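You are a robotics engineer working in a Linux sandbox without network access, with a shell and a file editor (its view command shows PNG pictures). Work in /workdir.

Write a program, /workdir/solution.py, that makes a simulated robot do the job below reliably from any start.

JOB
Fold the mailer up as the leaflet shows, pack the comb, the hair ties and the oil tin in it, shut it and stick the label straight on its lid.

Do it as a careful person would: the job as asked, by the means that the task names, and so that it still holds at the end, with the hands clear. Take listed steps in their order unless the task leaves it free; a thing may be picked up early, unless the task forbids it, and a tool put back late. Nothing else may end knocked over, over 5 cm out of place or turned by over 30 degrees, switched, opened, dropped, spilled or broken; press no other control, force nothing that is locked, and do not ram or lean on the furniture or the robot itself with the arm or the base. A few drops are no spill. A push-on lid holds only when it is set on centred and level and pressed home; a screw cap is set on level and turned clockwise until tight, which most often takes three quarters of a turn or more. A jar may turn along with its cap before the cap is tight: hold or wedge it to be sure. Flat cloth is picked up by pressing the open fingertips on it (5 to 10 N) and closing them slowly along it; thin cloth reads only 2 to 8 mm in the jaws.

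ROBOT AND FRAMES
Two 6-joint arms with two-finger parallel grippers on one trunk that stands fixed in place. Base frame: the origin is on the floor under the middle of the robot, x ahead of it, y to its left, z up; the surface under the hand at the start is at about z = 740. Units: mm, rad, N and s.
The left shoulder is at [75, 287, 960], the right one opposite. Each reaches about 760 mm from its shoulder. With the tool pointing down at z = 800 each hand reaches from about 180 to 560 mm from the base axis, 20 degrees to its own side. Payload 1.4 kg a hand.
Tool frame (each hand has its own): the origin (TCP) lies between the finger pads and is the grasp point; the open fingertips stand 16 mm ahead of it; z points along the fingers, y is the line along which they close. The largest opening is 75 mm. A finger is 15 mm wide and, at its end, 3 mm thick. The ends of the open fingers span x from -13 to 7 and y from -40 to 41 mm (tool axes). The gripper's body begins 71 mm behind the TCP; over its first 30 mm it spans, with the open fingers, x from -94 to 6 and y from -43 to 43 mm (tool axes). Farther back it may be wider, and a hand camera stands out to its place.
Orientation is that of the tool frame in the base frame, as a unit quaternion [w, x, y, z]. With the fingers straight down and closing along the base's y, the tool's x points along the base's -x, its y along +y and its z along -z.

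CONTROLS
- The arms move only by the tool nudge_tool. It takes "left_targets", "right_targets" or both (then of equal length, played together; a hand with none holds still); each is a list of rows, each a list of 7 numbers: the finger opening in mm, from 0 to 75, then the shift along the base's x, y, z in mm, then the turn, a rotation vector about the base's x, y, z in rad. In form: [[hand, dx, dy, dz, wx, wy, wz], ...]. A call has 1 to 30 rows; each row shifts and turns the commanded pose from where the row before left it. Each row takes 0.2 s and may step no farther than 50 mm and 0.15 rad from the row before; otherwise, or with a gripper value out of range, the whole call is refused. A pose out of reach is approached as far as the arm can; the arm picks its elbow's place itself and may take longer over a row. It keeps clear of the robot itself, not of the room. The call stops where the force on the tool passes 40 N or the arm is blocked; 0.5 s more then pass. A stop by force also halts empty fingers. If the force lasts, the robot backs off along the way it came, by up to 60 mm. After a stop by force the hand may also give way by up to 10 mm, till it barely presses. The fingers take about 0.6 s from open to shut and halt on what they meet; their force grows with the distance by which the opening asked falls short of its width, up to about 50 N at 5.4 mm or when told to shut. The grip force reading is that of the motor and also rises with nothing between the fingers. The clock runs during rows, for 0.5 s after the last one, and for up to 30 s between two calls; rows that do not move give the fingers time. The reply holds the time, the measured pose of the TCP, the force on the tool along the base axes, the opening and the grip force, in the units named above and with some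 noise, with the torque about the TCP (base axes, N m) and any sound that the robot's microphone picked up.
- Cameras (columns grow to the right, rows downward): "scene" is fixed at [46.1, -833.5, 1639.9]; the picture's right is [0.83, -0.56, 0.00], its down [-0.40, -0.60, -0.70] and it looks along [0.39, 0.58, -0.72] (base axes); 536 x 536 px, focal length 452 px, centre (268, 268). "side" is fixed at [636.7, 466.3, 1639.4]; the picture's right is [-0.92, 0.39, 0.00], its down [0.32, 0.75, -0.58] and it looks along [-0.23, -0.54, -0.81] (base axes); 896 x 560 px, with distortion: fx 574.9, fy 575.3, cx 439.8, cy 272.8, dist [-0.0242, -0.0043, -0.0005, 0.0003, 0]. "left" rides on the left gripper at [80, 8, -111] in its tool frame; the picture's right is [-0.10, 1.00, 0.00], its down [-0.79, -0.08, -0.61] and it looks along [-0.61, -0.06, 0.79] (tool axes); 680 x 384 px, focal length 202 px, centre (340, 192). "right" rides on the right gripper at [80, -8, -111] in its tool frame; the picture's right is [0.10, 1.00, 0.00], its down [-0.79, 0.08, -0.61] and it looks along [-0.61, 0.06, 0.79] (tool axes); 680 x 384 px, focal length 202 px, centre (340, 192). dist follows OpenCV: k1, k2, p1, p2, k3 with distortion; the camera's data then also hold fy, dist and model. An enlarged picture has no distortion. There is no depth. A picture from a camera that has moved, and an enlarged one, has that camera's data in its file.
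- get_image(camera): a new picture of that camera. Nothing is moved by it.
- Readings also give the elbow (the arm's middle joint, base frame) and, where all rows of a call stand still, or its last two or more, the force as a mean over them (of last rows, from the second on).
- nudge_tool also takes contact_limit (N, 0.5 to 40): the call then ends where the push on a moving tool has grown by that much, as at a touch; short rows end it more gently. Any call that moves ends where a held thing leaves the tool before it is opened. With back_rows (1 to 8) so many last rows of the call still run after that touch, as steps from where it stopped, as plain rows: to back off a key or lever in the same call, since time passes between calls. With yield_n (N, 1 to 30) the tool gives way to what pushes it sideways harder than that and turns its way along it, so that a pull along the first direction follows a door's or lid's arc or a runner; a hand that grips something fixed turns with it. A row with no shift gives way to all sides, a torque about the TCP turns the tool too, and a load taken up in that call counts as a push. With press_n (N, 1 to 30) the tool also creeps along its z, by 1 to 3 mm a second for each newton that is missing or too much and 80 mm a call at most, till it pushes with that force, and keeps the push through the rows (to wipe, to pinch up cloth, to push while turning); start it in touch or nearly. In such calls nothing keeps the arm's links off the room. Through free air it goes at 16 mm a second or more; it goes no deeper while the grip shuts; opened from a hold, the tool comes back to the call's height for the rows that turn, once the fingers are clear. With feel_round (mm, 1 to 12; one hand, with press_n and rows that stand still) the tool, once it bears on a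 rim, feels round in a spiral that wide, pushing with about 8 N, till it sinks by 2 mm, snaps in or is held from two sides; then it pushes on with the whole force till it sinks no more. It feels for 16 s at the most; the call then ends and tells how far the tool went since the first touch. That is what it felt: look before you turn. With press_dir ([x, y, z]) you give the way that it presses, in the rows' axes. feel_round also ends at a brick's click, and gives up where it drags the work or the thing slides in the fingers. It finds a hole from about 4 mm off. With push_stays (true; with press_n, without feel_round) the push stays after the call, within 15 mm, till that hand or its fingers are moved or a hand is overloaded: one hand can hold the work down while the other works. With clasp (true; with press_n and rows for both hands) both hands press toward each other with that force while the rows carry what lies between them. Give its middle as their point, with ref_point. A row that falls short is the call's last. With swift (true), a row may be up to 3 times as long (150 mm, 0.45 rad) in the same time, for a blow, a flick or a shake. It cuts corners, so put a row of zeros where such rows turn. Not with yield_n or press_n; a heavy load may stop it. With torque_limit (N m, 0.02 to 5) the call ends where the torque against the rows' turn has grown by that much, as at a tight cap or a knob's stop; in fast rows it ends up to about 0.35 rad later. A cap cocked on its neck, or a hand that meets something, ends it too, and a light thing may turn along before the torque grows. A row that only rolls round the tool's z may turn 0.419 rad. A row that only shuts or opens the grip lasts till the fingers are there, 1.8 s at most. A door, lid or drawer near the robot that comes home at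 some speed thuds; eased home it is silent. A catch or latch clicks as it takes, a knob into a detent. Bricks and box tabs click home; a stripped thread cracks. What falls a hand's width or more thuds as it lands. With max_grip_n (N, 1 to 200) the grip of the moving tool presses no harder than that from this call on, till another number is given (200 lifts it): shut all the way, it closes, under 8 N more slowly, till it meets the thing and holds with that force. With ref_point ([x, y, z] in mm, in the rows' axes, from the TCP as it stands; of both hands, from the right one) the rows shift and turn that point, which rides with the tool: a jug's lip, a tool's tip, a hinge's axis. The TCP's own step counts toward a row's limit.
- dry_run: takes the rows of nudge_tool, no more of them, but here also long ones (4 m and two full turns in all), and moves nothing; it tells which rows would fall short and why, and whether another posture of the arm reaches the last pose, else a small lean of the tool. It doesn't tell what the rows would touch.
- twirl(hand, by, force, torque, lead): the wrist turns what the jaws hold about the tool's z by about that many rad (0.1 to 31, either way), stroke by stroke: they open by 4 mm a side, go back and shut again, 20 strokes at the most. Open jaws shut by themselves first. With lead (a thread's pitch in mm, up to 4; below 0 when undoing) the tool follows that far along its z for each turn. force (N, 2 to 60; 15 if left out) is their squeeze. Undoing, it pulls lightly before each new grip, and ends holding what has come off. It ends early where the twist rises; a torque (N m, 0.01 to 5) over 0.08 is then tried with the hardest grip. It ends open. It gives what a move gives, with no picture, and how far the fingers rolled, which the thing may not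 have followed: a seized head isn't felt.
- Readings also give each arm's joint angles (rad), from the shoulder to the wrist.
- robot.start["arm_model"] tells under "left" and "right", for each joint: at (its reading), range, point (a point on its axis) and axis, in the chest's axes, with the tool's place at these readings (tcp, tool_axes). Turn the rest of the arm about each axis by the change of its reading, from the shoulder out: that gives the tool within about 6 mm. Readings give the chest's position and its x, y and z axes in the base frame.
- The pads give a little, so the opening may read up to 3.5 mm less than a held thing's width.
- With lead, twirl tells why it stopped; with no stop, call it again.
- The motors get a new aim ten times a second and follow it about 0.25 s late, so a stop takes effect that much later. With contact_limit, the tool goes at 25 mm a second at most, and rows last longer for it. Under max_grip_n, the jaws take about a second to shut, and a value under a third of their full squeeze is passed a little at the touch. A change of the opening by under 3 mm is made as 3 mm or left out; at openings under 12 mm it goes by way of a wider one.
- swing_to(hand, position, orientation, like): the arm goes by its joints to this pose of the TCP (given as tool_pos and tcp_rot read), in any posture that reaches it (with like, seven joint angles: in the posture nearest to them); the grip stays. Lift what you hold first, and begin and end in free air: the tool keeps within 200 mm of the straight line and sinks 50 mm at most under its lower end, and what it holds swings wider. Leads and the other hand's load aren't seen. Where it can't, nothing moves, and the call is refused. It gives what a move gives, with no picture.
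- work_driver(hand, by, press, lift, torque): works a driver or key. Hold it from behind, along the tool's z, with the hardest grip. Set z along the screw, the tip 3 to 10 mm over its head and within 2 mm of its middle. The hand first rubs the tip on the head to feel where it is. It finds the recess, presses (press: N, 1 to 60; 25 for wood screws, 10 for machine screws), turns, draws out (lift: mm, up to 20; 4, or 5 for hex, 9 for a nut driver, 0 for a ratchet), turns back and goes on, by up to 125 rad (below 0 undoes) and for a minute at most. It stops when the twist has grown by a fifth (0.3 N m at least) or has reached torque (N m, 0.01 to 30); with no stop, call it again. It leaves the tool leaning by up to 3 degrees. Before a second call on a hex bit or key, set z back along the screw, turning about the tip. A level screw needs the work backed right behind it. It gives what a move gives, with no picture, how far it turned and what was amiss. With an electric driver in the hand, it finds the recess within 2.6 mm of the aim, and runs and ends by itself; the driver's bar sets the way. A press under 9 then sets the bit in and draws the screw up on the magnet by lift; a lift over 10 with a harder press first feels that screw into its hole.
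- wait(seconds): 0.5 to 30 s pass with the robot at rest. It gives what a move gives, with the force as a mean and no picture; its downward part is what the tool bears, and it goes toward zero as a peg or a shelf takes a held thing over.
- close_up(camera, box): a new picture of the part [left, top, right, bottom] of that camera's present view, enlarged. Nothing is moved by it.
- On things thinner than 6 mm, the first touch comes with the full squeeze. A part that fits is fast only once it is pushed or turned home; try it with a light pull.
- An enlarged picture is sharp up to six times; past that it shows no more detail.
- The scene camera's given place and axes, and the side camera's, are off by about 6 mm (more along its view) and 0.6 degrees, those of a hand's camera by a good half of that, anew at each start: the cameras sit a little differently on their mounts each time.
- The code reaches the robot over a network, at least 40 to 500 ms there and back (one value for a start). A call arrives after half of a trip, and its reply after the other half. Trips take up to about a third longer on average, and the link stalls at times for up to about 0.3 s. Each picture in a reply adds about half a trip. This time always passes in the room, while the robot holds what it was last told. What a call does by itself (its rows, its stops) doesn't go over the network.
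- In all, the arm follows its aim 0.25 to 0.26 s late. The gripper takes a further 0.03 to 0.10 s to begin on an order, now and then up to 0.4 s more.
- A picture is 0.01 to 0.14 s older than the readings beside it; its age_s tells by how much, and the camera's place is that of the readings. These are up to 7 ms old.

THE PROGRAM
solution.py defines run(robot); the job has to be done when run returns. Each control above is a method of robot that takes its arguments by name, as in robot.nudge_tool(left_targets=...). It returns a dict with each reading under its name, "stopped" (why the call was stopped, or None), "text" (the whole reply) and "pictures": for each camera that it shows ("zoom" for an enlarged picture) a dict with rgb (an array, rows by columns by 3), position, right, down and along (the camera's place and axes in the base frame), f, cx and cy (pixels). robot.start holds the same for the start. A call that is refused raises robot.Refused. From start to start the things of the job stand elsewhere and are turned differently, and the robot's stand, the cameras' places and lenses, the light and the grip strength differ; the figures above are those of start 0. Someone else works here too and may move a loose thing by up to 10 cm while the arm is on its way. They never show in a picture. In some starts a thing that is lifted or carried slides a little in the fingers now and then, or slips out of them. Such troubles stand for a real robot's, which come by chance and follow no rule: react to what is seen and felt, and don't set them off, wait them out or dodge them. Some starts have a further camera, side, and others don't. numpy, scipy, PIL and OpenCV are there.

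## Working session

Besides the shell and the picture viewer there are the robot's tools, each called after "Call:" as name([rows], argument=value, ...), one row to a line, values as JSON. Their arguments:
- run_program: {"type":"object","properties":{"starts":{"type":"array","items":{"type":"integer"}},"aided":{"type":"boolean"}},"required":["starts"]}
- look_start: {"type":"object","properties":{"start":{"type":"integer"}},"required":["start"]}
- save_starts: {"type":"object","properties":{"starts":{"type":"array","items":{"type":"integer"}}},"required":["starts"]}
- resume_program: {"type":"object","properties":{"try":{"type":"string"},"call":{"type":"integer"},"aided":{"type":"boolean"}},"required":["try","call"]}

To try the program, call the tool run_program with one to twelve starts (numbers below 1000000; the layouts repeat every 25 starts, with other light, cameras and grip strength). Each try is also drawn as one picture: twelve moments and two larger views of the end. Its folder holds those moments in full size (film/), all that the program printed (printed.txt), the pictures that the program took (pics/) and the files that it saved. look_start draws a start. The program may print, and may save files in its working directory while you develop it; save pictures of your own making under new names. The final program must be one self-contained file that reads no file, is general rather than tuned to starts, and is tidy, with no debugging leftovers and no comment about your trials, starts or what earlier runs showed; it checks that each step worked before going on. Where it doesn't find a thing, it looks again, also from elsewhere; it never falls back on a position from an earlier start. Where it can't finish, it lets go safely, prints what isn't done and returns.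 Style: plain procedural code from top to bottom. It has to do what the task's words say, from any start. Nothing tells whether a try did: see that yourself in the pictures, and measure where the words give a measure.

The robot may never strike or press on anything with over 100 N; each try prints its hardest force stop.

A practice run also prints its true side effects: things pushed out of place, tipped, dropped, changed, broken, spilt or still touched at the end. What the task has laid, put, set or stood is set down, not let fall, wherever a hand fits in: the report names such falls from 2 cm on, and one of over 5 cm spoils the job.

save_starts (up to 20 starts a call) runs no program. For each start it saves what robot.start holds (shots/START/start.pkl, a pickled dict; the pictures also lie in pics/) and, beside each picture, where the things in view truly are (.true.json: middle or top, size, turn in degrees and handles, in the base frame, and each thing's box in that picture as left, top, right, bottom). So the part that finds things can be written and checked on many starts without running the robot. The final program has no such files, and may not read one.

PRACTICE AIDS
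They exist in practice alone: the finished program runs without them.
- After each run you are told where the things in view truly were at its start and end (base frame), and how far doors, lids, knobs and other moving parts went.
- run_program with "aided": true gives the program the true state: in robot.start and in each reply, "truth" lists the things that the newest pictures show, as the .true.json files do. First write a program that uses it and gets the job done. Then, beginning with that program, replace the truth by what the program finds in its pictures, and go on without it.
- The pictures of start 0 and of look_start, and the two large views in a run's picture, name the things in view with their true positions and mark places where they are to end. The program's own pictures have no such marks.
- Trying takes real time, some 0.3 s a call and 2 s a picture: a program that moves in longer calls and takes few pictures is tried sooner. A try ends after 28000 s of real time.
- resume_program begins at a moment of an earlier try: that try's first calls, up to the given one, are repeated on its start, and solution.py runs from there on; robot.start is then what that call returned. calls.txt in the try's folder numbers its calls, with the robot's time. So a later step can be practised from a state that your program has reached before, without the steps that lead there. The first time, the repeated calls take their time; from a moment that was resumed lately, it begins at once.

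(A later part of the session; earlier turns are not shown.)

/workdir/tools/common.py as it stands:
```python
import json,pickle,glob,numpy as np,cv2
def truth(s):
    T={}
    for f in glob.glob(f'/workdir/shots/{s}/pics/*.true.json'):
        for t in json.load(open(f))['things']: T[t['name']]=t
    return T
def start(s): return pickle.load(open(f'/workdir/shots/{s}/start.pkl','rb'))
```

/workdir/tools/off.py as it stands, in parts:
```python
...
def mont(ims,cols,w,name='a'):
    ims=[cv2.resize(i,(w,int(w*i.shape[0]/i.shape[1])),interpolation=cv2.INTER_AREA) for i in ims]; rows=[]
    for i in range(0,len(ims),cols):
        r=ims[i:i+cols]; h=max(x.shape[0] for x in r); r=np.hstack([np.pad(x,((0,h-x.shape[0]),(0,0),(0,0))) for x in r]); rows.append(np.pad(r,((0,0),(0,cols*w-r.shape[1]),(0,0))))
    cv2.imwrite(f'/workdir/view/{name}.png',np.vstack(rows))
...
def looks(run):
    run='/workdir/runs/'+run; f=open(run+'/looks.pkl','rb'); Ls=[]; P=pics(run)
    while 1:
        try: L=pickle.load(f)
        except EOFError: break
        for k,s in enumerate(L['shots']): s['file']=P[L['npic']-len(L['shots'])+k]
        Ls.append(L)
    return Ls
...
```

```bash
cd /workdir && cat dev/mot.py dev/see.py
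```

```text
HANDS=('left','right')
SIDE={'left':-1,'right':1}
OTHER={'left':'right','right':'left'}
TABLE=740.
TIP=A(0,0,16)
BIAS=np.radians([0.1,-0.1,-0.25,0.05,0.08,0.08])
PLAY=np.radians([0.14,0.07,0.05,0.05,0.12,0.05])
STIFF=A(80,80,80,10,10,10)*1000
ARM={}; S={}
def band(a,q):
    """Joint friction, as the angle by which each joint trails its command."""
    M,P,X=fk(a,q,True)
    mass=[(1,(P[1]+P[2])/2,1.5),(2,(P[2]+P[3])/2,1.0),(3,(P[3]+P[4])/2,0.45),(4,P[5],0.4),(5,(M@[-35,0,-100,1])[:3],0.7)]
    load=A([abs(sum(m*(X[j,1]*(p-P[j])[0]-X[j,0]*(p-P[j])[1]) for k,p,m in mass if k>=j)) for j in range(6)])*0.00981
    return np.radians(A(0.3,0.3,0.35,0.72,0.55,0.55)+A(0,0.11,0.11,0.22,0.1,0)*load)
def setup(robot):
    first={name:lens(p,cam_T(p)) for name,p in robot.start['pictures'].items()}
    S.update(robot=robot,r=robot.start,clicks=0,B=None,bends={},fast={},blocks=[],goods={},lenses=first,fixes={},slack={})
    for h in HANDS:
        a=ARM[h]=make_arm(robot.start,h); G=pose(robot.start,h)
        a.update(cmd=G,q=a['at'].copy(),qd=a['at'].copy(),lead=np.zeros(6),extra=np.zeros(6),w=75.,sent=75.,push=np.zeros(3),pivot=TIP,lost=False,cal=np.zeros(18),load=[])
        a['cam']=np.linalg.inv(G)@cam_T(robot.start['pictures'][h])
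def true_fk(h,q,cal=None):
    a=ARM[h]; c=a['cal'] if cal is None else cal; R=rot(np.radians(c[9:12])); o=a['pt'][0]
    return T(R,o-R@o+c[6:9])@fk(a,q+np.radians(c[:6]))
def true_ik(h,G,q):
    a=ARM[h]; c=a['cal']; R=rot(np.radians(c[9:12])); o=a['pt'][0]; dq=np.radians(c[:6])
    q,e=ik(a,np.linalg.inv(T(R,o-R@o+c[6:9]))@G,q+dq,dq)
    return q-dq,e
def mount(h,cal=None):
    c=ARM[h]['cal'] if cal is None else cal
    return ARM[h]['cam']@T(rot(np.radians(c[15:18])),c[12:15])
def here(h): return true_fk(h,ARM[h]['q'])
def aim(h): return true_fk(h,ARM[h]['qd'])
def pt(M,p): return np.asarray(p,float)@M[:3,:3].T+M[:3,3]
def mix(Ma,Mb,t,pivot=TIP):
    R=rot(rvec(Mb[:3,:3]@Ma[:3,:3].T)*t)@Ma[:3,:3]
    return T(R,pt(Ma,pivot)*(1-t)+pt(Mb,pivot)*t-R@pivot)
def gap(Ma,Mb): return np.linalg.norm(Ma[:3,3]-Mb[:3,3]),np.linalg.norm(rvec(Mb[:3,:3]@Ma[:3,:3].T))
def take(r):
    S['r']=r
    for h in HANDS: ARM[h]['q']=A(r[h+'_joint angles'])[J]
    S['clicks']+=sum(line.count('click') for line in r['text'].splitlines() if line.startswith('heard'))
    note(r)
def hold(seconds): take(S['robot'].wait(seconds=seconds))
def width(h): return S['r'][h+'_width']
def insist(holds,trouble):
    if not holds: raise RuntimeError(trouble)
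def state(h): a=ARM[h]; return a['qd'],a['w'],a['push'],a['pivot']
def rows_to(states):
    """Rows that take the hands to these states (joints, opening, push, its point), allowing for friction and load."""
    steps={}
    for h,(q,w,push,pivot) in states.items():
        a=ARM[h]; b=band(a,q)
        a['extra']*=np.exp(-np.abs(q-a['qd'])/0.03)
        a.update(lead=np.clip(a['lead']+8*(q-a['qd'])/b,-1,1),qd=q,push=push,pivot=pivot)
        if abs(w-a['sent'])>=3 or w==a['w']: a['sent']=w
        M,P,X=fk(a,q,True); give=np.cross(X,pt(M,pivot)-P)@push/STIFF
        G=fk(a,np.clip(q+a['lead']*b+BIAS+a['extra']+give,a['lo']+0.012,a['hi']-0.012))
        steps[h]=np.r_[G[:3,3]-a['cmd'][:3,3],rvec(G[:3,:3]@a['cmd'][:3,:3].T)]; a.update(cmd=G,w=w)
    k=int(max(max(np.linalg.norm(s[:3])/49,np.linalg.norm(s[3:])/0.147) for s in steps.values()))+1
    return [{h:[float(ARM[h]['sent']),*map(float,s/k)] for h,s in steps.items()}]*k
def play(tracks,rest=2,**limits):
    """Plays the hands' tracks of states. After a jolt has stopped them, it takes them up again, twice at most."""
    count=max(map(len,tracks.values()))+rest; i=jolts=0; rows=[]
    while i<count or rows:
        while i<count and len(rows)<30:
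            rows+=[(i,row) for row in rows_to({h:t[min(i,len(t)-1)] for h,t in tracks.items()})]; i+=1
        sent,rows=rows[:30],rows[30:]
        r=S['robot'].nudge_tool(**{h+'_targets':[row[h] for _,row in sent] for h in tracks},**limits); take(r)
        short=re.search(r'out of reach[^\n]*?row (\d+)',r['text'])
        if not r['stopped'] and not short: continue
        found=short or re.search(r'row (\d+)',r['stopped']); k=min(int(found[1]),len(sent)) if found else len(sent)
        idle={h:[state(h)] for h in HANDS if h not in tracks}
        for h in HANDS if r['stopped'] else tracks:
            a=ARM[h]; G=pose(r,h)
            if not r['stopped']:
                G=a['cmd'].copy(); a['lost']=True
                for _,row in reversed(sent[k:]+rows): G=T(rot(row[h][4:]).T@G[:3,:3],G[:3,3]-row[h][1:4])
            a.update(cmd=G,qd=a['q'].copy(),lead=np.zeros(6),extra=np.zeros(6),push=np.zeros(3))
        jolts+=1
        if jolts>2 or 'contact_limit' in limits: return False
        i=sent[k-1][0]; rows=[]
        if r['stopped']: tracks={**tracks,**idle}
        else: i=min(i+1,count-1)
        for t in (0.25,0.5,0.75) if r['stopped'] else ():
            now={h:v[min(i,len(v)-1)] for h,v in tracks.items()}
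            rows+=[(i,row) for row in rows_to({h:(ARM[h]['q']+(q-ARM[h]['q'])*t,w,push*t,pivot) for h,(q,w,push,pivot) in now.items()})]
    return True
def way(G,w=None,push=(0,0,0),pivot=TIP):
    """A waypoint: tool pose, opening, force to bear with, and the tool point that travels straight."""
    return dict(G=G,w=w,push=A(push),pivot=A(pivot))
def move(speed=30,rest=2,limits={},**paths):
    """Moves the hands through their waypoints, at so many mm a row."""
    paths={h:[way(aim(h),ARM[h]['w'],ARM[h]['push'])]+(p if isinstance(p,list) else [p]) for h,p in paths.items()}
    tracks={h:[] for h in paths}; count=max(map(len,paths.values()))
    for p in paths.values(): p+=[p[-1]]*(count-len(p))
    for i in range(count-1):
        n=1
        for p in paths.values():
            a,b=p[i],p[i+1]; b=p[i+1]=dict(b,w=a['w'] if b['w'] is None else b['w'])
            far=np.linalg.norm(pt(a['G'],b['pivot'])-pt(b['G'],b['pivot']))
            n=max(n,int(np.ceil(max(far/speed,gap(a['G'],b['G'])[1]/min(0.12,speed*0.008),np.linalg.norm(a['push']-b['push'])/4))))
        for h,p in paths.items():
            a,b=p[i],p[i+1]
            for t in np.arange(1,n+1)/n:
                q,e=true_ik(h,mix(a['G'],b['G'],t,b['pivot']),tracks[h][-1][0] if tracks[h] else ARM[h]['qd'])
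                tracks[h].append((q,a['w']+(b['w']-a['w'])*t,a['push']+(b['push']-a['push'])*t,b['pivot']))
            if e>2: say('IK short',h,e,b['G'][:3,3],np.degrees(q)) #dbg
            insist(e<20,f'the {h} hand cannot reach its work')
    return play(tracks,rest,**limits)
def solve(h,G):
    """Joint angles for a pose, elbow up, and what is left of the miss."""
    best=None
    for seed in [ARM[h]['qd']]+[A(0.7,0.7,1.3,0.8,1.57,roll) for roll in (0.7,-1.5,1.9)]:
        q,e=true_ik(h,G,seed)
        if best is None or e<best[1]: best=q,e
        if e<1: break
    return best
def resync(h):
    """After a row has fallen short, puts the commanded pose back where it is reckoned to be."""
    a=ARM[h]
    if not a['lost']: return
    G=fk(a,a['q']); x,y,z,w=Rot.from_matrix(G[:3,:3]).as_quat()
    try: take(S['robot'].swing_to(hand=h,position=G[:3,3].tolist(),orientation=[w,x,y,z],like=list(S['r'][h+'_joint angles'])))
    except S['robot'].Refused: return
    a.update(cmd=G,qd=a['q'].copy(),lead=np.zeros(6),extra=np.zeros(6),lost=False)
def spheres(h,Q,w):
    """Balls (middle, radius) that cover hand and arm, for each row of joint angles."""
    M,P,X=fk(ARM[h],Q+np.radians(ARM[h]['cal'][:6]),True)
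    parts=[(x,s*y,z,r) for s in (1,-1) for x,y,z,r in ((0,w/2,13,5),(-6,w/2+2,-2,11),(-16,w/2+4,-24,21),(-20,20,-66,28),(-68,20,-66,28))]
    parts=A(parts+[(-44,0,z,32) for z in (-105,-135,-165)]+[(20,0,-115,8),(50,0,-115,8),(82,-8*SIDE[h],-116,22)]+ARM[h]['load'])
    C=np.einsum('nij,kj->kni',M[:,:3,:3],parts[:,:3])+M[:,:3,3]
    motor=X[4]*np.sign(((P[4]-C[12])*X[4]).sum(-1,keepdims=True))
    links=[C[12]+motor*45,C[12]+motor*62]+[P[2]+(P[3]-P[2])*k for k in np.linspace(0,1,7)]
    return np.concatenate([C,A(links)]).transpose(1,0,2),np.r_[parts[:,3],[34]*len(links)]
def arm_balls():
    """Balls (x, y, z, radius) that roughly fill both arms as they stand."""
    balls=[]
    for h in HANDS:
        q=ARM[h]['q']; middles,radii=spheres(h,q[None],ARM[h]['w']); P=fk(ARM[h],q,True)[1]
        balls+=[*np.c_[middles[0],radii*0.9],*((*p,34) for p in np.linspace(P[1],P[2],8))]
    return balls
PLATFORM=np.eye(4),(-500,-900,0),(157,900,845)
def distance(C,blocks):
    """How far points are from these blocks (frame, low corner, high corner)."""
    local=[((C-M[:3,3])@M[:3,:3],lo,hi) for M,lo,hi in blocks]
    return np.min([np.linalg.norm(L-np.clip(L,lo,hi),axis=-1) for L,lo,hi in local],0)
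def room(h,Q,w):
    """How far the arm stays from the mailer, the table, the robot and the feeder, for each row of joint angles."""
    C,r=spheres(h,Q,w); o=OTHER[h]; D,s=spheres(o,ARM[o]['q'][None],ARM[o]['w'])
    card=[] if S['B'] is None else [(M,(*p[3].min(0),0),(*p[3].max(0),3)) for M,p in zip(panel_frames(S['B'],S['bends']),PANELS.values())]
    d=np.min([distance(C,[PLATFORM])-18,distance(C,[PLATFORM]+card+S['blocks']),C[...,2]-TABLE-15],0)
    return (np.minimum(d,(np.linalg.norm(C[:,:,None]-D[0],axis=-1)-s).min(-1)-10)-r).min(1)
def reachable(h,*waypoints):
    """Whether the arm gets to these waypoints with its joints off their stops, clear of the platform and the feeder."""
    a=ARM[h]
    for wp in waypoints:
        outward=unit((wp['G'][:3,3]-a['pt'][0])*(1,1,0)); q,e=solve(h,wp['G'])
        if e>1 or np.minimum(q-a['lo'],a['hi']-q).min()<0.07 or true_ik(h,T(None,outward*12)@wp['G'],q)[1]>1: return False
        C,r=spheres(h,q[None],wp['w'] or 0)
        if (np.minimum(distance(C,[PLATFORM])-18,distance(C,[PLATFORM]+S['blocks']))-r)[0,10:].min()<10: return False
    return True
def joint_line(points):
    steps=[int(np.ceil((np.abs(b-a)/A(.08,.08,.1,.13,.13,.14)).max()))+1 for a,b in zip(points,points[1:])]
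    return np.vstack([np.linspace(a,b,n+1)[1:] for a,b,n in zip(points,points[1:],steps)])
def route(h,q1,w):
    """Joint angles that lead to q1 round all that stands in the way."""
    a=ARM[h]; q0=a['qd']; ends=room(h,A([q0,q1]),w); luck=np.random.default_rng(0)
    def rated(via):
        Q=joint_line([q0,*via,q1]); gone=np.cumsum(np.abs(np.diff(np.vstack([q0,Q]),axis=0))@A(1,1,1,.6,.6,.3))
        wanted=np.minimum(np.minimum(ends[0]+45*gone,ends[1]+45*(gone[-1]-gone))-3,30)
        tight=np.maximum(wanted-room(h,Q,w),0).max()
        return dict(via=via,tight=tight,cost=tight+3*gone[-1])
    def cheaper(*plans): return min(plans,key=lambda plan:plan['cost'])
    def improved(via):
        plan=rated(A(via))
        for i in range(700 if plan['tight'] else 0):
            change=luck.normal(size=(2,6))*luck.choice([.04,.12,.3])*(luck.random((2,6))<.5)
            plan=cheaper(plan,rated(np.clip(plan['via']+change,a['lo']+.12,a['hi']-.12)))
            if i>300 and plan['tight']<1: break
        return plan
    best=improved(np.linspace(q0,q1,4)[1:3])
    if best['tight']>6:
        say('route first',h,best['tight'],ends) #dbg
        rest=solve(h,REST[h]['G'])[0]; high=[true_ik(h,T(None,(0,0,150))@true_fk(h,q),q)[0] for q in (q0,q1)]
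        best=cheaper(best,*(improved(via) for via in (high,[high[0],rest],[rest,high[1]])))
    if best['tight']>3: say('route',h,best['tight'],ends) #dbg
    insist(best['tight']<28,f'the {h} hand has no free way')
    return joint_line([q0,*best['via'],q1])
def swing(rest=1,**goals):
    """Takes each hand in turn to a waypoint in free air."""
    for h,goal in goals.items():
        resync(h); q,e=solve(h,goal['G']); a=ARM[h]; w=a['w'] if goal['w'] is None else goal['w']
        if e>2: say('IK short',h,e,goal['G'][:3,3],np.degrees(q)) #dbg
        insist(e<20,f'the {h} hand cannot reach its work')
        if np.abs(q-a['q']).max()<0.03 and abs(w-a['w'])<3: continue
        play({h:[(q,w,np.zeros(3),TIP) for q in route(h,q,max(w,a['w']))]},rest)
        a['lost']|=bool(gap(here(h),aim(h))[0]>8)
        if a['lost']:
            say('RESYNC',gap(here(h),aim(h))[0]) #dbg
            resync(h); move(**{h:goal})
def grip(h,w,force=200,rest=4):
    a=ARM[h]; play({h:[(a['qd'],w,a['push'],a['pivot'])]},rest,max_grip_n=force)
    return width(h)
def trim(*hands,tol=1.5,tries=4):
    """Works off what friction has left between the hands and their aims."""
    for _ in range(tries):
        off=[h for h in hands if gap(here(h),aim(h))[0]>tol]
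        if not off: return
        for h in off:
            a=ARM[h]; e=a['qd']-a['q']; big=np.abs(e)>np.radians([0.08,0.1,0.1,0.2,0.25,0.4])
            slip=np.sign(e)*band(a,a['qd']); extra=np.where(e*a['lead']>0,a['extra']+0.8*e+0.05*slip,-0.35*slip)
            a.update(extra=np.where(big,extra,a['extra']),lead=np.where(big,np.sign(e),a['lead']))
        play({h:[state(h)] for h in off},2)
def tool(z,x):
    z=unit(z); x=unit(A(x)-z*(z@A(x))); return A([x,np.cross(z,x),z]).T
def lean(azimuth,tilt):
    """The direction that points to this azimuth, so many degrees off straight down."""
    a,t=np.radians([azimuth,tilt]); return A(np.cos(a)*np.sin(t),np.sin(a)*np.sin(t),-np.cos(t))
def toward(azimuth): return lean(azimuth,90)
def hand(F,p,z,x,w=0,finger=None,push=(0,0,0)):
    """A waypoint in frame F, which may be mirrored: fingertips at p, pointing along z, camera toward x.
    With finger, the fingertip that lies toward that direction goes to p."""
    R=tool(F[:3,:3]@A(z),F[:3,:3]@A(x)); pivot=TIP
    if finger is not None: pivot=A(0,np.sign(R[:,1]@F[:3,:3]@A(finger))*w/2,16)
    return way(T(R,pt(F,p)-R@pivot),w,F[:3,:3]@A(push),pivot)
def shifted(wp,by,**changes): return dict(wp,G=T(None,by)@wp['G'],**{'push':np.zeros(3),**changes})
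def rise(by,speed,*hands): move(speed,0,**{h:way(T(None,(0,0,by))@aim(h)) for h in hands})
def lift_off(*hands,by=70): rise(4,8,*hands); rise(by,20,*hands)
WORLD=T(None,(0,0,TABLE))
def mirror(B,s): return B@np.diag([s,1,1,1.])
def station(x,y,yaw): return T(Rz(yaw),(x,y,TABLE))
def between(B0,B1,t): return mix(B0,B1,np.clip(t,0,1),np.zeros(3))
def offset(F0,F1):
    """How far apart two frames on the table are, in mm and degrees."""
    return np.linalg.norm(F1[:2,3]-F0[:2,3]),abs(heading(F0[:3,:3].T@F1[:3,0]))
REST={'left':way(T(Rz(-20)@DOWN,(300,330,960))),'right':way(T(Rz(20)@DOWN,(280,-300,960)))}
def withdraw(*hands): swing(**{h:REST[h] for h in hands})
def camera_pose(name):
    """Where a camera is now, as far as is known."""
    return here(name)@mount(name) if name in HANDS else S['fixes'].get(name,np.eye(4))@S['lenses'][name]['C']
def snap(name,points=None,margin=0):
    """One camera's picture, sorted by hue: a close-up of these points, or its whole view. None if they are out of view."""
    view=dict(S['lenses'][name],C=camera_pose(name)); box=[0,0,*view['size']]
    if points is not None:
        uv,depth=project(view,(np.reshape(points,(-1,1,3))+np.vstack([np.eye(3),-np.eye(3)])*margin).reshape(-1,3))
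        uv=np.clip(uv[depth>10],0,view['size'])
        if not len(uv) or np.ptp(uv,axis=0).min()<24: return None
        box=[*uv.min(0),*uv.max(0)]
    reply=S['robot'].close_up(camera=name,box=[int(v) for v in box]); p=reply['pictures']['zoom']; note(reply,name)
    if name in HANDS: q=seen_q(name,p); C,slack=true_fk(name,q)@mount(name),(15,4)
    else: q=None; C,slack=S['fixes'].get(name,np.eye(4))@cam_T(p),(6,.6)
    return dict(develop(p,C,S['slack'].get(name,slack),arm_balls()),name=name,q=q)
def snaps(points=None,margin=0,names=None):
    return [shot for shot in (snap(name,points,margin) for name in names or S['lenses']) if shot]
def corners(B,bends):
    """The corners of all panels."""
    return np.vstack([pt(M,np.c_[p[3],0*p[3][:,0]]) for M,p in zip(panel_frames(B,bends),PANELS.values())])
def in_sight(name,frames):
    """How many of the mailer's edge points the arms leave in a camera's view."""
    view=dict(S['lenses'][name],C=camera_pose(name)); uv=contour(view,frames)[2].astype(int)
    return (covered(view,arm_balls())[uv[:,1],uv[:,0]]==0).sum()
def peer(h,point,turn):
    """Takes a free hand to where its camera looks at a point, so many degrees round from its own side."""
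    back=heading(ARM[h]['pt'][0]-point)+turn
    for height in (170,220,270):
        g=way(T(tool((0,0,-1),toward(back)),point+toward(back)*(0.7*height)+(0,0,height)))
        if reachable(h,g) and room(h,solve(h,g['G'])[0][None],ARM[h]['w'])[0]>25: return swing(3,**{h:g})
def look(expected={},free=(),reach=8):
    """Finds the mailer's place and bends. Expected gives a guess and its spread for the panels that have just been bent.
    Where the pictures leave doubt it looks more widely, and then from elsewhere with the free hands."""
    bends={**S['bends'],**S['fast'],**{n:guess for n,(guess,_) in expected.items()}}; spread={n:wide for n,(_,wide) in expected.items()}
    points=np.vstack([corners(S['B'],{**bends,**{n:bends[n]+k*spread[n] for n in spread}}) for k in (-2,0,2)]); best=None
    for h,turn in [(None,0)]+[(h,turn) for turn in (0,40,-40) for h in free]:
        if h: peer(h,pt(S['B'],(0,20,30)),turn)
        names=[name for name in S['lenses'] if in_sight(name,panel_frames(S['B'],bends))>10]
        for wide in (reach,55):
            fit=locate(snaps(points,20+2*wide,names),dict(B=S['B'],bends=bends,reach=wide),{**dict.fromkeys(S['fast'],0.2),**spread}); saw(fit,spread,wide)
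            sound=fit['share']>0.5 and fit['count']>40 and fit['blur']<3
            if sound and fit['share']>0.6: break
        if sound: best=fit
        if sound and all(fit['doubt'][n]<4 for n in spread): break
    insist(best or not free and (fit['share']>0.35 or fit['count']<25),'the mailer is not to be seen as it should be')
    if best: S['B'],bends=best['B'],{n:angle*(abs(angle)>2) for n,angle in best['bends'].items()}
    S['bends']=bends
    return S['B']
def bend(name,guess,spread,*free):
    """Looks how far a panel is bent."""
    look({name:(guess,spread)},free)
    return S['bends'][name]
def find(name,near=None,free=('left',)):
    """The frame of one of the goods or of the label. It looks where the thing was, then all round, then from elsewhere."""
    F=None
    for margin in (90,190) if near is not None else ():
        F=spot(snaps(pt(near,(0,0,SIZES[name][2])),margin),name,near)
        if F is not None: return found(name,F)
    spots=((520,-330),(480,-150),(650,0)) if name=='label' else ((380,280),(600,300),(600,60),(400,480))
    for x,y in ((0,0),*spots):
        for h in free if x else (): peer(h,A(x,y,TABLE),0)
        F=spot(snaps(A(x,y,TABLE),240) if x else snaps(),name)
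        if F is not None: return found(name,F)
    raise RuntimeError(f'the {name} is not to be seen')
VIEWS=((0,0,0,380,60,900),(-45,0,0,350,-30,860),(-120,0,0,390,0,840),(-90,-40,0,400,160,840),(-60,-40,0,350,30,820),(0,-30,0,420,0,830),(0,0,-40,350,0,830),(50,0,0,330,130,860))
def find_blank():
    """Finds the flat blank roughly, with cameras that are not yet measured in."""
    for turn in (None,0,40):
        for h in HANDS if turn is not None else (): peer(h,A(400,0,TABLE),turn)
        shots=snaps(); B=search_blank(shots); fits=[]
        for shot in shots:
            place=search_place([shot],B,{},45,8); fits.append(refine([shot],place,{},{},dict(B=place,bends={},reach=20),(9,5,3)))
        fits=[fit for fit in fits if fit['count']>60 and fit['share']>0.6]
        say('blank',B[:2,3],heading(B[:3,0]),[(f['shots'][0]['name'],int(f['count']),f['B'][:2,3].round().tolist()) for f in fits])
        if fits: return min(fits,key=lambda fit:fit['blur'])['B']
    raise RuntimeError('the blank is not to be seen')
def view_blank(h):
    """Shows the blank to one hand's camera from all sides."""
    s=-SIDE[h]; middle=pt(S['B'],(0,80,0)); shots=[snap(h)]
    shift=A(np.clip((middle[0]-420)*0.6,-30,50),np.clip(middle[1]*0.5,-50,50),0)
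    for yaw,pitch,roll,x,y,z in VIEWS:
        g=way(T(Rz(yaw*s)@Ry(pitch)@Rx(roll*s)@DOWN,A(x,y*s,z)+shift))
        for up in (0,25,50):
            q,miss=solve(h,shifted(g,(0,0,up))['G'])
            if miss<3 and room(h,q[None],75)[0]>20: swing(4,**{h:shifted(g,(0,0,up))}); shots.append(snap(h)); break
    withdraw(h)
    return shots
def measure_in():
    """Learns from the flat blank how the arms and the cameras truly stand. Tells whether that has worked."""
    fixed=snaps(corners(S['B'],{}),60,[name for name in S['lenses'] if name not in HANDS]); shots=view_blank('right')+view_blank('left')
    for _ in range(2):
        sights=[(shot,sight_blank(dict(shot,C=true_fk(shot['name'],shot['q'])@mount(shot['name'])),S['B'])) for shot in shots]
        views=[(shot['name'],shot['q'],*sight) for shot,sight in sights if sight]
        if min(sum(view[0]==h for view in views) for h in HANDS)<3: return False
        S['B']=calibrate(views,S['B'])
    S['slack'].update(left=(1.5,.35),right=(1.5,.35))
    for shot in fixed:
        sight=sight_blank(shot,S['B']); name=shot['name']
        if sight: S['fixes'][name]=sight[0]@np.linalg.inv(shot['C'])@S['fixes'].get(name,np.eye(4)); S['slack'][name]=(.4,.04)
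    before=S['B']; tie_truth(len(views))
    return offset(before,look(free=HANDS))[0]<5
def find_feeder(near=None):
    """Finds the label, and marks the feeder and the leaflet behind it as places to keep away from."""
    L=S['label']=find('label',near,('right',)); x,y=L[:2,3]
    S['blocks']=[(L,(-62,-18,0),(62,104,78)),(L,(-30,-40,72),(30,0,78)),(WORLD,(x+165,-900,0),(1200,y+220,330))]
def survey():
    """Finds the blank, the label and the goods, and measures the robot in."""
    withdraw(*HANDS); S['B']=find_blank(); find_feeder(); withdraw(*HANDS)
    if not measure_in():
        S['slack'].clear(); S['B']=find_blank(); withdraw(*HANDS); insist(measure_in(),'the cameras do not agree')
    find_feeder(S['label']); withdraw('right')
    for name in GOODS: S['goods'][name]=find(name)
```

```bash
cd /workdir && cat dev/box.py dev/dbg.py tools/off.py && ls runs/088_start309 | head; ls runs/088_start309/pics | awk -F_ '{print $1}' | uniq | tr '\n' ' ' | tail -c 600
```

```text
def quad(x0,x1,y0,y1): return A([(x0,y0),(x1,y0),(x1,y1),(x0,y1)])
def symmetric(half): return A(half+[(-x,y) for x,y in half[::-1]])
def net():
    """The blank's panels: the parent, a point on the crease, the way out from it, and the outline."""
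    panels={'base':(None,(0,0),(1,0),quad(-98.3,98.3,-59,59)),
     'front':('base',(0,-59),(0,-1),symmetric([(95,-59),(95,-124),(11,-124),(7,-116.5),(2,-114)])),
     'back':('base',(0,59),(0,1),quad(-95,95,59,124)),
     'lid':('back',(0,124),(0,1),quad(-87.2,87.2,124,238.6)),
     'flap':('lid',(0,238.6),(0,1),symmetric([(83.2,238.6),(83.2,275),(81.5,284),(76,292),(63,297)]))}
    ear=A([(95,62),(146,62),(150.5,67),(150.5,106),(126.5,119.2),(95,122)])
    for s in (1,-1):
        panels['front ear',s]=('front',(95*s,0),(s,0),ear*(s,-1))
        panels['back ear',s]=('back',(95*s,0),(s,0),ear*(s,1))
        panels['outer',s]=('base',(98.3*s,0),(s,0),quad(98.3*s,163.3*s,-60.5,60.5))
        panels['top',s]=(('outer',s),(163.3*s,0),(s,0),quad(163.3*s,170.2*s,-58,58))
        panels['inner',s]=(('top',s),(170.2*s,0),(s,0),A([(170.2,-56.7),(233.3,-53.6),(233.3,-42),(235.4,-41),(235.4,-21),(233.3,-20),(233.3,20),(235.4,21),(235.4,41),(233.3,42),(233.3,53.6),(170.2,56.7)])*(s,1))
        panels['wing',s]=('lid',(87.2*s,0),(s,0),A([(87.2,125.5),(105,130),(118.3,139.7),(133.2,157.6),(143.6,174),(144,212),(87.2,232)])*(s,1))
    return panels
PANELS=net()
NAMES=list(PANELS)
def fold(name,angle):
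    """A panel's frame in its parent's, at this bend."""
    _,at,out,_=PANELS[name]; R=rot(A(out[1],-out[0],0)*np.radians(angle)); o=A(*at,1.5)
    return T(R,o-R@o)
def panel_frame(name,bends):
    parent=PANELS[name][0]
    return np.eye(4) if parent is None else panel_frame(parent,bends)@fold(name,bends.get(name,0))
def panel_frames(B,bends):
    frames={}
    for name,panel in PANELS.items(): frames[name]=frames[panel[0]]@fold(name,bends.get(name,0)) if panel[0] else B
    return A(list(frames.values()))
def hangs_on(name,other): return name is not None and (name==other or hangs_on(PANELS[name][0],other))
def chart():
    """The panel's number at each half millimetre of the flat blank."""
    ids=np.full((1200,1200),-1,'i2')
    for k,(_,_,_,outline) in enumerate(PANELS.values()):
        cv2.fillPoly(ids,[np.round((outline+(300,200))*32).astype('i4')],k,shift=4)
    return ids
CHART=chart()
def panel_at(xy):
    i=np.clip((xy+(300,200))*2+0.5,0,1199).astype(int)
    return CHART[i[...,1],i[...,0]]
def rims():
    """Points along the panels' edges: place, outward direction, panel, and whether the edge is cut."""
    found=[]
    for k,(_,_,_,outline) in enumerate(PANELS.values()):
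        for a,b in zip(outline,np.roll(outline,-1,0)):
            length=np.linalg.norm(b-a); n=A(b[1]-a[1],a[0]-b[0])/length
            if length<10: continue
            for p in np.linspace(a,b,2*int(length/5.5)+1)[1::2]:
                out=n if panel_at(p-n*1.5)==k else -n
                found.append((*p,*out,k,panel_at(p+out)<0))
    found=A(found)
    return found[:,:2],found[:,2:4],found[:,4].astype(int),found[:,5]>0
RIM,RIM_OUT,RIM_PANEL,RIM_CUT=rims()
import os,pickle,time,json,traceback
np.set_printoptions(suppress=True,linewidth=250,precision=1)
TRUTH={}; OPT=json.load(open('/workdir/opt.json'))
def say(*a):
    with open('out.txt','a') as f: print('%d/%.0f'%(S.get('calls',0),S.get('clock',0)),*[np.round(x,1) if isinstance(x,(np.ndarray,float)) else x for x in a],file=f)
def note(r,cam=None):
    S['calls']=S.get('calls',0)+1; S['clock']=r.get('clock',S.get('clock',0))
    for t in r.get('truth') or []: TRUTH[t['name']]=dict(t,at=S['calls'])
    if r.get('stopped'): say('STOPPED',r['stopped'][:90])
    x=[l[:170] for l in r['text'].split('\n') if l and not l.startswith(('clock','left_','right_','chest','stops so far','stopped in','left joints','right joints','truth'))]
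    if x and 'left_width' in r: say('TEXT',x)
    if cam: S['npic']=S.get('npic',0)+1
def short(n): return ''.join(w[0] for w in n.split()[1:]) if n!='mailer lid' else 'lid'
def angles(): return ' '.join(('%s=%.0f'%(short(n),t['now'])) for n,t in sorted(TRUTH.items()) if 'now' in t and not (S.get('late') and abs(t['now']-90)<5 and re.search('ear|er wall|top',n)) and abs(t['now'])>2 and t['at']==S['calls'])
def tpose(n):
    t=TRUTH[n]; return S.get('off',np.eye(4))@T(Rz(t['yaw']),(*t['centre'][:2],740))
def dB(B,B1): t=np.linalg.inv(B)@B1; return A(t[0,3],t[1,3],heading(t[:3,0])).round().astype(int)
def tie_truth(n):
    if TRUTH: S['off']=np.eye(4); say('views',n,'frame off',dB(S['B'],tpose('mailer'))); S['off']=S['B']@np.linalg.inv(tpose('mailer'))
def rep(tag,h):
    I=np.linalg.inv(S['B']); p=TIP; f=lambda v:v.round().astype(int)
    say(tag,h[0],f(pt(I@here(h),p)),'e',f(pt(I@here(h),p)-pt(I@aim(h),p)),'F',f(I[:3,:3]@A(S['r'][h+'_ft_force'])),'w',width(h),'o',f(pt(I@here(OTHER[h]),p)-pt(I@aim(OTHER[h]),p)),'B',dB(S['B'],tpose('mailer')) if TRUTH else '',angles())
def key(n):
    w=n.split()[1:]; s={'left':-1,'right':1}.get(w[0]); n=' '.join(w[1:] if s else w)
    n={'front wall':'front','back wall':'back','tuck flap':'flap','outer wall':'outer','inner wall':'inner','wall top':'top','lid wing':'wing'}.get(n,n)
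    return (n,s) if s else n
def nm(k): return k if isinstance(k,str) else k[0].replace(' ear','E')+'-+'[k[1]>0]
def saw(fit,spread,wide):
    tb={key(n):t['now'] for n,t in TRUTH.items() if 'now' in t and t['at']>S['calls']-5}
    o=' '.join('%s %.0f(%.0f)%s'%(nm(k),fit['bends'][k],fit['doubt'][k],'/%.0f'%tb[k] if k in tb else '') for k in NAMES[1:] if k in spread or k in tb and abs(tb[k]-fit['bends'][k])>5)
    S['looks']=S.get('looks',0)+1
    say('LOOK%d'%S['looks'],''.join(s['name'][:2] for s in fit['shots']),'r%d n%d s%.2f b%.1f'%(wide,fit['count'],fit['share'],fit['blur']),'mv',dB(S['B'],fit['B']),'err',dB(tpose('mailer'),fit['B']) if TRUTH else '',o)
    pickle.dump(dict(npic=S['npic'],shots=[{k:s[k] for k in('name','C','f','centre','size','slack')} for s in fit['shots']],C0=[camera_pose(s['name']) for s in fit['shots']],B=fit['B'],bends=fit['bends'],B0=S['B'],bends0=S['bends'],spread=spread,wide=wide,balls=arm_balls(),Bt=tpose('mailer') if TRUTH else None,tb=tb),open('looks.pkl','ab'))
def found(name,F):
    say('FOUND',name,F[:2,3],round(heading(F[:3,0])),'mis %.1f'%S['misfit'],'err',dB(tpose(name),F) if name in TRUTH else '','pic',S['npic']); return F
def goods_truth(name):
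    if TRUTH: say('IN',name,dB(tpose('mailer'),tpose(name)),TRUTH[name]['centre'][2],TRUTH[name]['tilt'])
def mark(name):
    say('MARK',name,'cpu %.0f'%time.process_time(),time.strftime('%H:%M:%S'))
    if name=='packing': S['late']=1
    pickle.dump((ARM,{k:v for k,v in S.items() if k not in('robot','r')},TRUTH),open('mark_%s.pkl'%name.replace(' ','_'),'wb'))
    if name==OPT.get('stop'): raise SystemExit
def failed(name,trouble):
    say('FAILED',name,trouble,[f.name for f in traceback.extract_tb(trouble.__traceback__)][1:])
    if OPT.get('halt'): raise SystemExit
def begin(robot,steps):
    if 'arm_model' in robot.start and robot.start['clock']<1: setup(robot); S['calls']=-1; note(robot.start); return steps
    arm,st,tr=pickle.load(open('/workdir/runs/%s/mark_%s.pkl'%(OPT['run'],OPT['from'].replace(' ','_')),'rb')); ARM.update(arm); S.update({'fast':{},**st},robot=robot,r=robot.start,npic=0); TRUTH.update(tr)
    return steps[[n for n,_ in steps].index(OPT['from']):]
def label_truth(tag):
    if TRUTH: t=TRUTH['label']; say('LABEL',tag,dB(tpose('mailer'),tpose('label')),t['tilt'],t['foot_top_z'],angles())
def saw_label(F,seen):
    say('SEELABEL',[np.round([m,*(G[:2,3]-(500,0)),heading(G[:3,0])%180-90],1).tolist() for m,G in sorted(seen,key=lambda p:p[0])[:2]]); label_truth('seen')
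    pickle.dump(dict(npic=S['npic'],F=F,C={n:camera_pose(n) for n in S['lenses']},balls=arm_balls()),open('labels.pkl','ab'))
def rp(tag,h):
    I=np.linalg.inv(S['B']); f=lambda v:','.join(map(str,v.round().astype(int))); k=h[0]
    say(tag,f(pt(I@here(h),TIP)),'e',f(pt(I@here(h),TIP)-pt(I@aim(h),TIP)),'F',f(I[:3,:3]@A(S['r'][h+'_ft_force'])),'w',width(h),S['r'][h+'_finger_force'],'B',f(dB(S['B'],tpose('mailer'))),' '.join(x for x in angles().split() if re.match('bw|fw|lid|%s(iw|ow|wt)'%k,x)))
import sys; sys.path.insert(0,'/workdir/tools')
from common import *
exec(open('/workdir/solution.py').read())
np.set_printoptions(suppress=True,linewidth=200,precision=1)
class R_: start=start(22)
setup(R_)
def say(*a): print(*a)
def draw(shot,B,bends,k=1):
    im=cv2.resize(shot['rgb'][...,::-1].astype('u1'),None,fx=k,fy=k,interpolation=cv2.INTER_CUBIC); im[cv2.resize(shot['clear'],None,fx=k,fy=k)<.5]//=2
    P,panel,uv,n=contour(shot,panel_frames(B,bends))
    if len(P):
        off,ok=find_edges(shot,uv,n,3)
        for u,o,f in zip(uv,off,ok): cv2.circle(im,tuple(((u*k-.5)*16).astype(int)),20,(0,0,255) if not f else (0,255,0) if abs(o)<1.3 else (255,100,0),-1,cv2.LINE_AA,4)
    return im
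def mont(ims,cols,w,name='a'):
    ims=[cv2.resize(i,(w,int(w*i.shape[0]/i.shape[1])),interpolation=cv2.INTER_AREA) for i in ims]; rows=[]
    for i in range(0,len(ims),cols):
        r=ims[i:i+cols]; h=max(x.shape[0] for x in r); r=np.hstack([np.pad(x,((0,h-x.shape[0]),(0,0),(0,0))) for x in r]); rows.append(np.pad(r,((0,0),(0,cols*w-r.shape[1]),(0,0))))
    cv2.imwrite(f'/workdir/view/{name}.png',np.vstack(rows))
import glob
def looks(run):
    run='/workdir/runs/'+run; f=open(run+'/looks.pkl','rb'); Ls=[]; P=pics(run)
    while 1:
        try: L=pickle.load(f)
        except EOFError: break
        for k,s in enumerate(L['shots']): s['file']=P[L['npic']-len(L['shots'])+k]
        Ls.append(L)
    return Ls
def reshoot(L):
    return [dict(develop(dict(rgb=cv2.imread(s['file'])[...,::-1],f=s['f'],cx=s['centre'][0],cy=s['centre'][1]),C,s['slack'],L['balls']),name=s['name']) for s in L['shots'] for C in [T(s['C'][:3,:3],s['C'][:3,3])]]
def pics(run): return sorted(glob.glob(run+'/pics/*zoom.png'),key=lambda p:int(p.split('/')[-1].split('_')[0]))
calls.txt
film
film.png
looks.pkl
mark_finding_the_things.pkl
mark_putting_the_goods_aside.pkl
mark_the_back_wall.pkl
mark_the_front_wall.pkl
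mark_the_left_ears.pkl
mark_the_left_side.pkl
376 377 379 380 381 382 392 393 394 395 399 400 401 402 407 408 409 410 421 422 423 424 427 428 429 430 439 440 441 442 444 445 446 447 450 451 452 453 475 476 477 478 479 480 481 482 485 486 487 488 494 495 496 497 509 510 511 512 515 516 517 518 527 528 529 530 539 540 541 542 547 548 549 550 554 555 556 557 566 567 568 569 580 581 582 583 586 587 588 589 594 595 596 597 607 608 609 610 613 614 615 616 625 626 627 628 633 634 635 636 641 642 643 644 647 648 649 650 663 664 665 666 683 684 685 686 691 692 693 694 705 706 707 708 725 726 727 728 729 730 731 732 736 737 738 739 751 752 753 754 
```

```bash
cd /workdir && cat > /tmp/v.py <<'E'
exec(open('/workdir/tools/off.py').read())
Ls=looks('088_start309')
ims=[]
for i in (53,54):
    L=Ls[i]
    for s in L['shots']: ims.append(cv2.imread(s['file']))
mont(ims,4,480)
E
python3 /tmp/v.py; for s in 300 301 302 303 304 305 307 308 309 313 322 323; do echo $s; grep -E ' (under|down|curled) [lr] ' runs/088_start$s/out.txt | grep -E 'w (1[0-9]|6[0-9])' | cut -c1-120 | tail -6; done
```

```text
300
437/727 under r [222 -24  18] e [2 0 0] F [ 1 -2  1] w 12.2 o [-1  1  2] B [-2  3  0] bw=88 fw=87 lbe=-13 lfe=-16 llw=8 
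438/728 down r [222 -23  17] e [2 1 0] F [ 3 -2  2] w 12.2 o [-3 -2  0] B [-2  2 -1] bw=87 fw=88 lbe=-13 lfe=-14 rfe=88 
444/740 curled r [ 95 -26  50] e [10  0  1] F [-1  0  5] w 65.7 o [-3 -2 -1] B [ 0  2 -1] fw=88 lfe=-14 rbe=90 rfe=90 ri
529/907 under l [-220  -25   19] e [ 1 -1  1] F [-1  0  2] w 12.2 o [ 3 -2 -1] B [ 2 -1  0] bw=88 fw=88 rbe=90 rfe=90 ri
530/908 down l [-221  -24   17] e [-1  0 -1] F [-2  0  1] w 11.8 o [ 6 -3 -2] B [ 3 -1  0] bw=88 fw=89 liw=6 low=11 lwt=
536/920 curled l [-93 -28  49] e [-8 -2  0] F [0 0 5] w 65.7 o [ 6 -4 -2] B [1 1 0] fw=89 lbe=90 lfe=91 liw=25 low=90 lw
301
424/612 under r [220 -25  18] e [ 0 -1  0] F [ 1 -1  2] w 12.0 o [-1  2  4] B [-2  4 -1] bw=86 fw=87 lbe=-9 lfe=-17 llw=
425/614 down r [221 -24  16] e [ 1  0 -1] F [ 3 -1  2] w 12.0 o [-3 -1  0] B [-1  3 -1] bw=86 fw=88 lbe=-9 lfe=-15 rfe=8
431/625 curled r [ 92 -27  49] e [ 7 -1  0] F [1 0 5] w 65.6 o [-2  0  0] B [-1  2 -1] fw=88 lfe=-15 rbe=90 rfe=90 riw=2
514/772 under l [-221  -22   20] e [0 2 2] F [-1  0  2] w 12.0 o [ 2 -3  0] B [0 0 0] bw=88 fw=88 rbe=90 rfe=90 riw=93 r
515/773 down l [-222  -23   17] e [-1  1  0] F [-2  1  2] w 11.9 o [ 3 -4 -1] B [-1  0  0] bw=88 fw=88 liw=6 low=11 lwt=
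521/784 curled l [-92 -26  50] e [-8  0  1] F [0 0 5] w 65.6 o [ 2 -3 -1] B [ 0  1 -1] fw=89 lbe=90 lfe=90 liw=20 low=90
302
386/649 under r [223 -23  16] e [ 3  1 -2] F [ 3 -2  1] w 12.0 o [-6  6  1] B [-11   3   1] bw=88 fw=87 lbe=-15 lfe=-15 
387/651 down r [222 -24  16] e [ 2  0 -2] F [ 3 -2  2] w 12.0 o [-10   4   2] B [-11   2   1] bw=88 fw=87 lbe=-15 lfe=-1
393/663 curled r [ 93 -28  48] e [ 8 -2 -1] F [1 0 4] w 65.5 o [-9  4  1] B [ 0 -1  1] fw=87 lfe=-15 rbe=90 rfe=90 riw=2
482/836 under l [-222  -23   18] e [-2  1  0] F [-1  1  1] w 12.0 o [ 3 -4 -1] B [3 0 0] bw=88 fw=89 rbe=90 rfe=90 riw=8
483/837 down l [-223  -22   17] e [-3  2 -1] F [-1  1  1] w 11.9 o [ 4 -5 -2] B [2 0 0] bw=88 fw=89 liw=6 low=11 lwt=6 r
489/849 curled l [-94 -25  47] e [-9  1 -2] F [ 0 -1  4] w 66.4 o [ 3 -5 -2] B [0 0 0] fw=89 lbe=90 lfe=90 liw=26 low=90
303
444/790 under r [221 -25  18] e [ 0 -1  1] F [ 1 -2  1] w 12.1 o [-3  0 -1] B [-5 -1  1] bw=88 fw=87 lbe=-13 lfe=-14 llw
445/791 down r [220 -24  18] e [0 0 1] F [ 3 -2  1] w 12.1 o [-5 -2 -3] B [-5 -2  1] bw=87 fw=88 lbe=-13 lfe=-14 rfe=91 
451/804 curled r [ 94 -27  47] e [10 -1 -2] F [1 0 3] w 65.7 o [-5 -2 -3] B [-1 -1  1] fw=88 lfe=-14 rbe=90 rfe=91 riw=2
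537/973 under l [-220  -24   19] e [0 0 2] F [0 1 2] w 12.0 o [ 4 -3 -1] B [2 0 0] bw=88 fw=89 rbe=90 rfe=90 riw=88 row=
538/975 down l [-221  -24   17] e [-1  0  0] F [-1  0  1] w 11.9 o [ 6 -6 -2] B [ 3 -1  0] bw=88 fw=89 liw=6 low=11 lwt=
544/987 curled l [-92 -25  49] e [-7  1 -1] F [0 0 4] w 65.6 o [ 6 -5 -2] B [0 0 0] fw=89 lbe=90 lfe=90 liw=23 low=89 lw
304
472/691 under r [221 -23  19] e [1 1 1] F [ 1 -2  2] w 12.0 o [-4  0  2] B [-5  3  0] bw=86 fw=88 lbe=-9 lfe=-14 llw=9 l
473/692 down r [221 -23  18] e [0 1 0] F [ 2 -1  2] w 12.0 o [-6 -4 -1] B [-5  2  0] bw=86 fw=88 lbe=-10 lfe=-14 rfe=88 
479/703 curled r [ 95 -25  50] e [10  1  1] F [0 0 4] w 66.0 o [-6 -3 -1] B [0 2 0] fw=88 lfe=-14 rbe=90 rfe=90 riw=20 r
562/853 under l [-221  -25   20] e [-1 -1  2] F [-2  0  2] w 12.0 o [ 3  0 -1] B [2 1 0] bw=88 fw=89 rbe=90 rfe=90 riw=9
563/855 down l [-222  -25   18] e [-2 -1  0] F [-2  0  1] w 12.0 o [ 3 -2 -2] B [1 0 0] bw=88 fw=89 liw=6 low=11 lwt=6 r
569/865 curled l [-94 -28  51] e [-9 -2  2] F [-1  1  5] w 65.5 o [ 3 -2 -2] B [1 1 0] fw=89 lbe=90 lfe=91 liw=20 low=90
305
416/744 under r [222 -25  17] e [ 2 -1 -1] F [ 2 -1  2] w 12.1 o [-3  3 -1] B [-7  4  1] bw=88 fw=87 lbe=-13 lfe=-15 llw
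417/746 down r [220 -24  16] e [ 0  0 -1] F [ 2 -1  1] w 12.1 o [-6  1 -3] B [-7  2  0] bw=87 fw=87 lbe=-13 lfe=-14 rfe=
423/758 curled r [ 92 -27  49] e [ 7 -1  0] F [0 0 4] w 65.5 o [-6  1 -2] B [0 1 0] fw=87 lfe=-14 rbe=90 rfe=90 riw=22 r
551/1012 under l [-220  -23   16] e [ 0  1 -1] F [-1  1  1] w 12.1 o [ 2 -2 -2] B [ 4 -2 -1] bw=88 fw=88 rbe=90 rfe=90 r
552/1014 down l [-221  -23   15] e [-1  1 -3] F [-1  1  1] w 12.1 o [ 4 -4 -3] B [ 5 -2  0] bw=88 fw=89 liw=5 low=11 lwt
558/1026 curled l [-93 -26  47] e [-8  0 -3] F [1 1 4] w 66.3 o [ 4 -4 -2] B [ 1  0 -1] fw=89 lbe=90 lfe=90 liw=24 low=9
307
388/655 under r [222 -24  17] e [ 2  0 -1] F [ 1 -2  1] w 12.1 o [-2  0  0] B [-5  0  0] bw=87 fw=88 lbe=-13 lfe=-16 llw
389/657 down r [221 -24  17] e [ 1  0 -1] F [ 2 -2  1] w 12.1 o [-3 -3 -2] B [-5 -2  0] bw=87 fw=88 lbe=-13 lfe=-16 rfe=
395/669 curled r [ 93 -26  48] e [ 9  0 -1] F [-1  0  5] w 65.6 o [-3 -2 -2] B [-1  0  0] fw=89 lfe=-16 rbe=90 rfe=90 ri
478/830 under l [-219  -25   17] e [ 1 -1 -1] F [-1  1  1] w 12.1 o [ 3 -2 -2] B [-1  1  0] bw=88 fw=88 rbe=90 rfe=90 ri
479/832 down l [-220  -24   16] e [ 0  0 -2] F [-2  0  2] w 11.9 o [ 3 -4 -3] B [-1  0  1] bw=88 fw=89 liw=6 low=12 lwt=
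485/844 curled l [-92 -28  47] e [-8 -2 -2] F [-1 -1  5] w 66.0 o [ 4 -5 -4] B [0 0 1] fw=89 lbe=90 lfe=91 liw=26 low=90
308
403/610 under r [220 -24  17] e [0 0 0] F [ 3 -2  2] w 12.2 o [-3  2  1] B [-5  3  0] bw=87 fw=87 lbe=-13 lfe=-17 llw=8 
404/611 down r [219 -26  17] e [-1 -2 -1] F [ 3 -2  2] w 12.2 o [-4  0 -1] B [-5  2  0] bw=87 fw=88 lbe=-13 lfe=-16 rfe=
410/622 curled r [ 93 -28  51] e [ 9 -2  2] F [1 0 4] w 65.4 o [-5 -1 -1] B [-1  2  0] fw=88 lfe=-16 rbe=90 rfe=91 riw=2
494/772 under l [-219  -24   17] e [1 0 0] F [-1  1  2] w 12.2 o [ 1 -2  0] B [3 2 0] bw=88 fw=89 rbe=90 rfe=90 riw=86 r
495/773 down l [-220  -24   16] e [ 0  0 -1] F [-1  0  2] w 11.8 o [ 2 -4 -1] B [2 1 0] bw=88 fw=89 liw=6 low=11 lwt=6 r
501/784 curled l [-93 -27  50] e [-8 -1  1] F [0 0 5] w 66.1 o [ 2 -4 -1] B [1 1 0] fw=89 lbe=90 lfe=91 liw=22 low=90 lw
309
496/794 under r [220 -24  19] e [0 0 2] F [ 2 -1  1] w 12.0 o [-5  0  0] B [-9  3  0] bw=87 fw=87 lbe=-14 lfe=-14 llw=8 
497/795 down r [219 -23  19] e [-1  1  2] F [ 1 -1  1] w 12.0 o [-7 -3 -1] B [-8  1  0] bw=87 fw=88 lbe=-14 lfe=-14 rfe=
503/807 curled r [ 93 -27  49] e [ 8 -1  0] F [1 0 6] w 65.8 o [-7 -2 -1] B [0 2 0] fw=88 lfe=-14 rbe=90 rfe=90 riw=20 r
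586/969 under l [-227  -23   15] e [-7  1 -3] F [-4  0  1] w 11.8 o [10 -3 -3] B [15  2 -2] bw=88 fw=89 low=2 rbe=90 rfe
587/970 down l [-226  -23   14] e [-6  1 -4] F [-3  0  2] w 11.8 o [19 -6 -1] B [14  0 -2] bw=88 fw=90 liw=2 low=4 lwt=3
593/982 curled l [-106  -34   42] e [-21  -8  -7] F [-1  1  3] w 66.2 o [19 -6 -1] B [0 1 0] fw=90 lbe=85 lfe=92 liw=116
313
408/841 under r [220 -25  17] e [ 0 -1 -1] F [ 2 -1  2] w 12.0 o [-1  1  3] B [-2  1 -1] bw=87 fw=88 lbe=-12 lfe=-16 llw
409/843 down r [219 -25  17] e [-1 -1 -1] F [ 2 -1  1] w 12.0 o [-3  1  1] B [-2  1 -1] bw=87 fw=88 lbe=-12 lfe=-15 rfe=
415/857 curled r [ 92 -26  50] e [7 0 1] F [1 0 4] w 66.0 o [-3  1  0] B [ 0  1 -1] fw=88 lfe=-15 rbe=90 rfe=90 riw=20 r
501/1057 under l [-220  -24   18] e [1 0 0] F [-1  1  0] w 12.0 o [ 1 -3 -2] B [ 3 -3  0] bw=88 fw=89 rbe=90 rfe=90 riw=
502/1058 down l [-221  -24   16] e [-1  0 -1] F [-2  0  1] w 11.8 o [ 3 -5 -3] B [ 3 -3  0] bw=88 fw=89 liw=5 low=11 lwt
508/1073 curled l [-92 -25  47] e [-7  1 -2] F [1 0 5] w 65.5 o [ 3 -4 -2] B [ 1 -1 -1] fw=89 lbe=90 lfe=91 liw=24 low=9
322
387/649 under r [221 -24  17] e [1 0 0] F [ 1 -1  1] w 12.2 o [-3  1  0] B [-8  4  0] bw=88 fw=88 lbe=-13 lfe=-14 llw=9 
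388/651 down r [221 -24  17] e [ 0  0 -1] F [ 2 -2  1] w 12.2 o [-4 -1 -1] B [-7  2  0] bw=87 fw=88 lbe=-13 lfe=-14 rfe=
394/663 curled r [ 94 -26  47] e [ 9  0 -2] F [ 0 -1  4] w 65.6 o [-4 -2 -2] B [0 2 0] fw=88 lfe=-14 rbe=90 rfe=90 riw=2
478/824 under l [-218  -23   17] e [2 1 0] F [0 0 2] w 11.9 o [ 2 -2  0] B [ 5 -2  0] bw=88 fw=88 rbe=90 rfe=90 riw=92 r
479/825 down l [-219  -22   16] e [ 1  1 -1] F [0 1 2] w 11.9 o [ 3 -2  0] B [ 4 -2  0] bw=88 fw=88 liw=5 low=11 lwt=6 r
485/837 curled l [-90 -27  47] e [-6 -1 -2] F [0 0 3] w 66.0 o [ 3 -2  0] B [1 0 0] fw=89 lbe=90 lfe=90 liw=24 low=90 lw
323
428/640 under r [223 -23  17] e [ 3  1 -1] F [ 2 -3  2] w 11.9 o [-2  0  1] B [-4  1 -1] bw=87 fw=88 lbe=-13 lfe=-14 llw
429/641 down r [222 -23  17] e [ 2  1 -1] F [ 1 -3  2] w 11.9 o [-3 -2 -1] B [-4  0 -1] bw=86 fw=88 lbe=-13 lfe=-14 rfe=
435/652 curled r [ 95 -26  51] e [10  0  2] F [0 0 6] w 65.7 o [-3 -1 -1] B [0 1 0] fw=88 lfe=-14 rbe=90 rfe=90 riw=19 r
520/802 under l [-220  -24   17] e [ 1  0 -1] F [-2  0  2] w 11.9 o [ 4 -1  0] B [2 1 0] bw=88 fw=88 rbe=90 rfe=90 riw=9
521/804 down l [-220  -23   16] e [ 0  1 -2] F [-2  0  0] w 11.9 o [ 6 -4 -2] B [1 0 0] bw=88 fw=89 liw=6 low=11 lwt=6 r
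527/814 curled l [-92 -27  47] e [-8 -1 -2] F [0 0 5] w 66.3 o [ 6 -3 -2] B [0 1 0] fw=89 lbe=90 lfe=90 liw=25 low=90 lw
```

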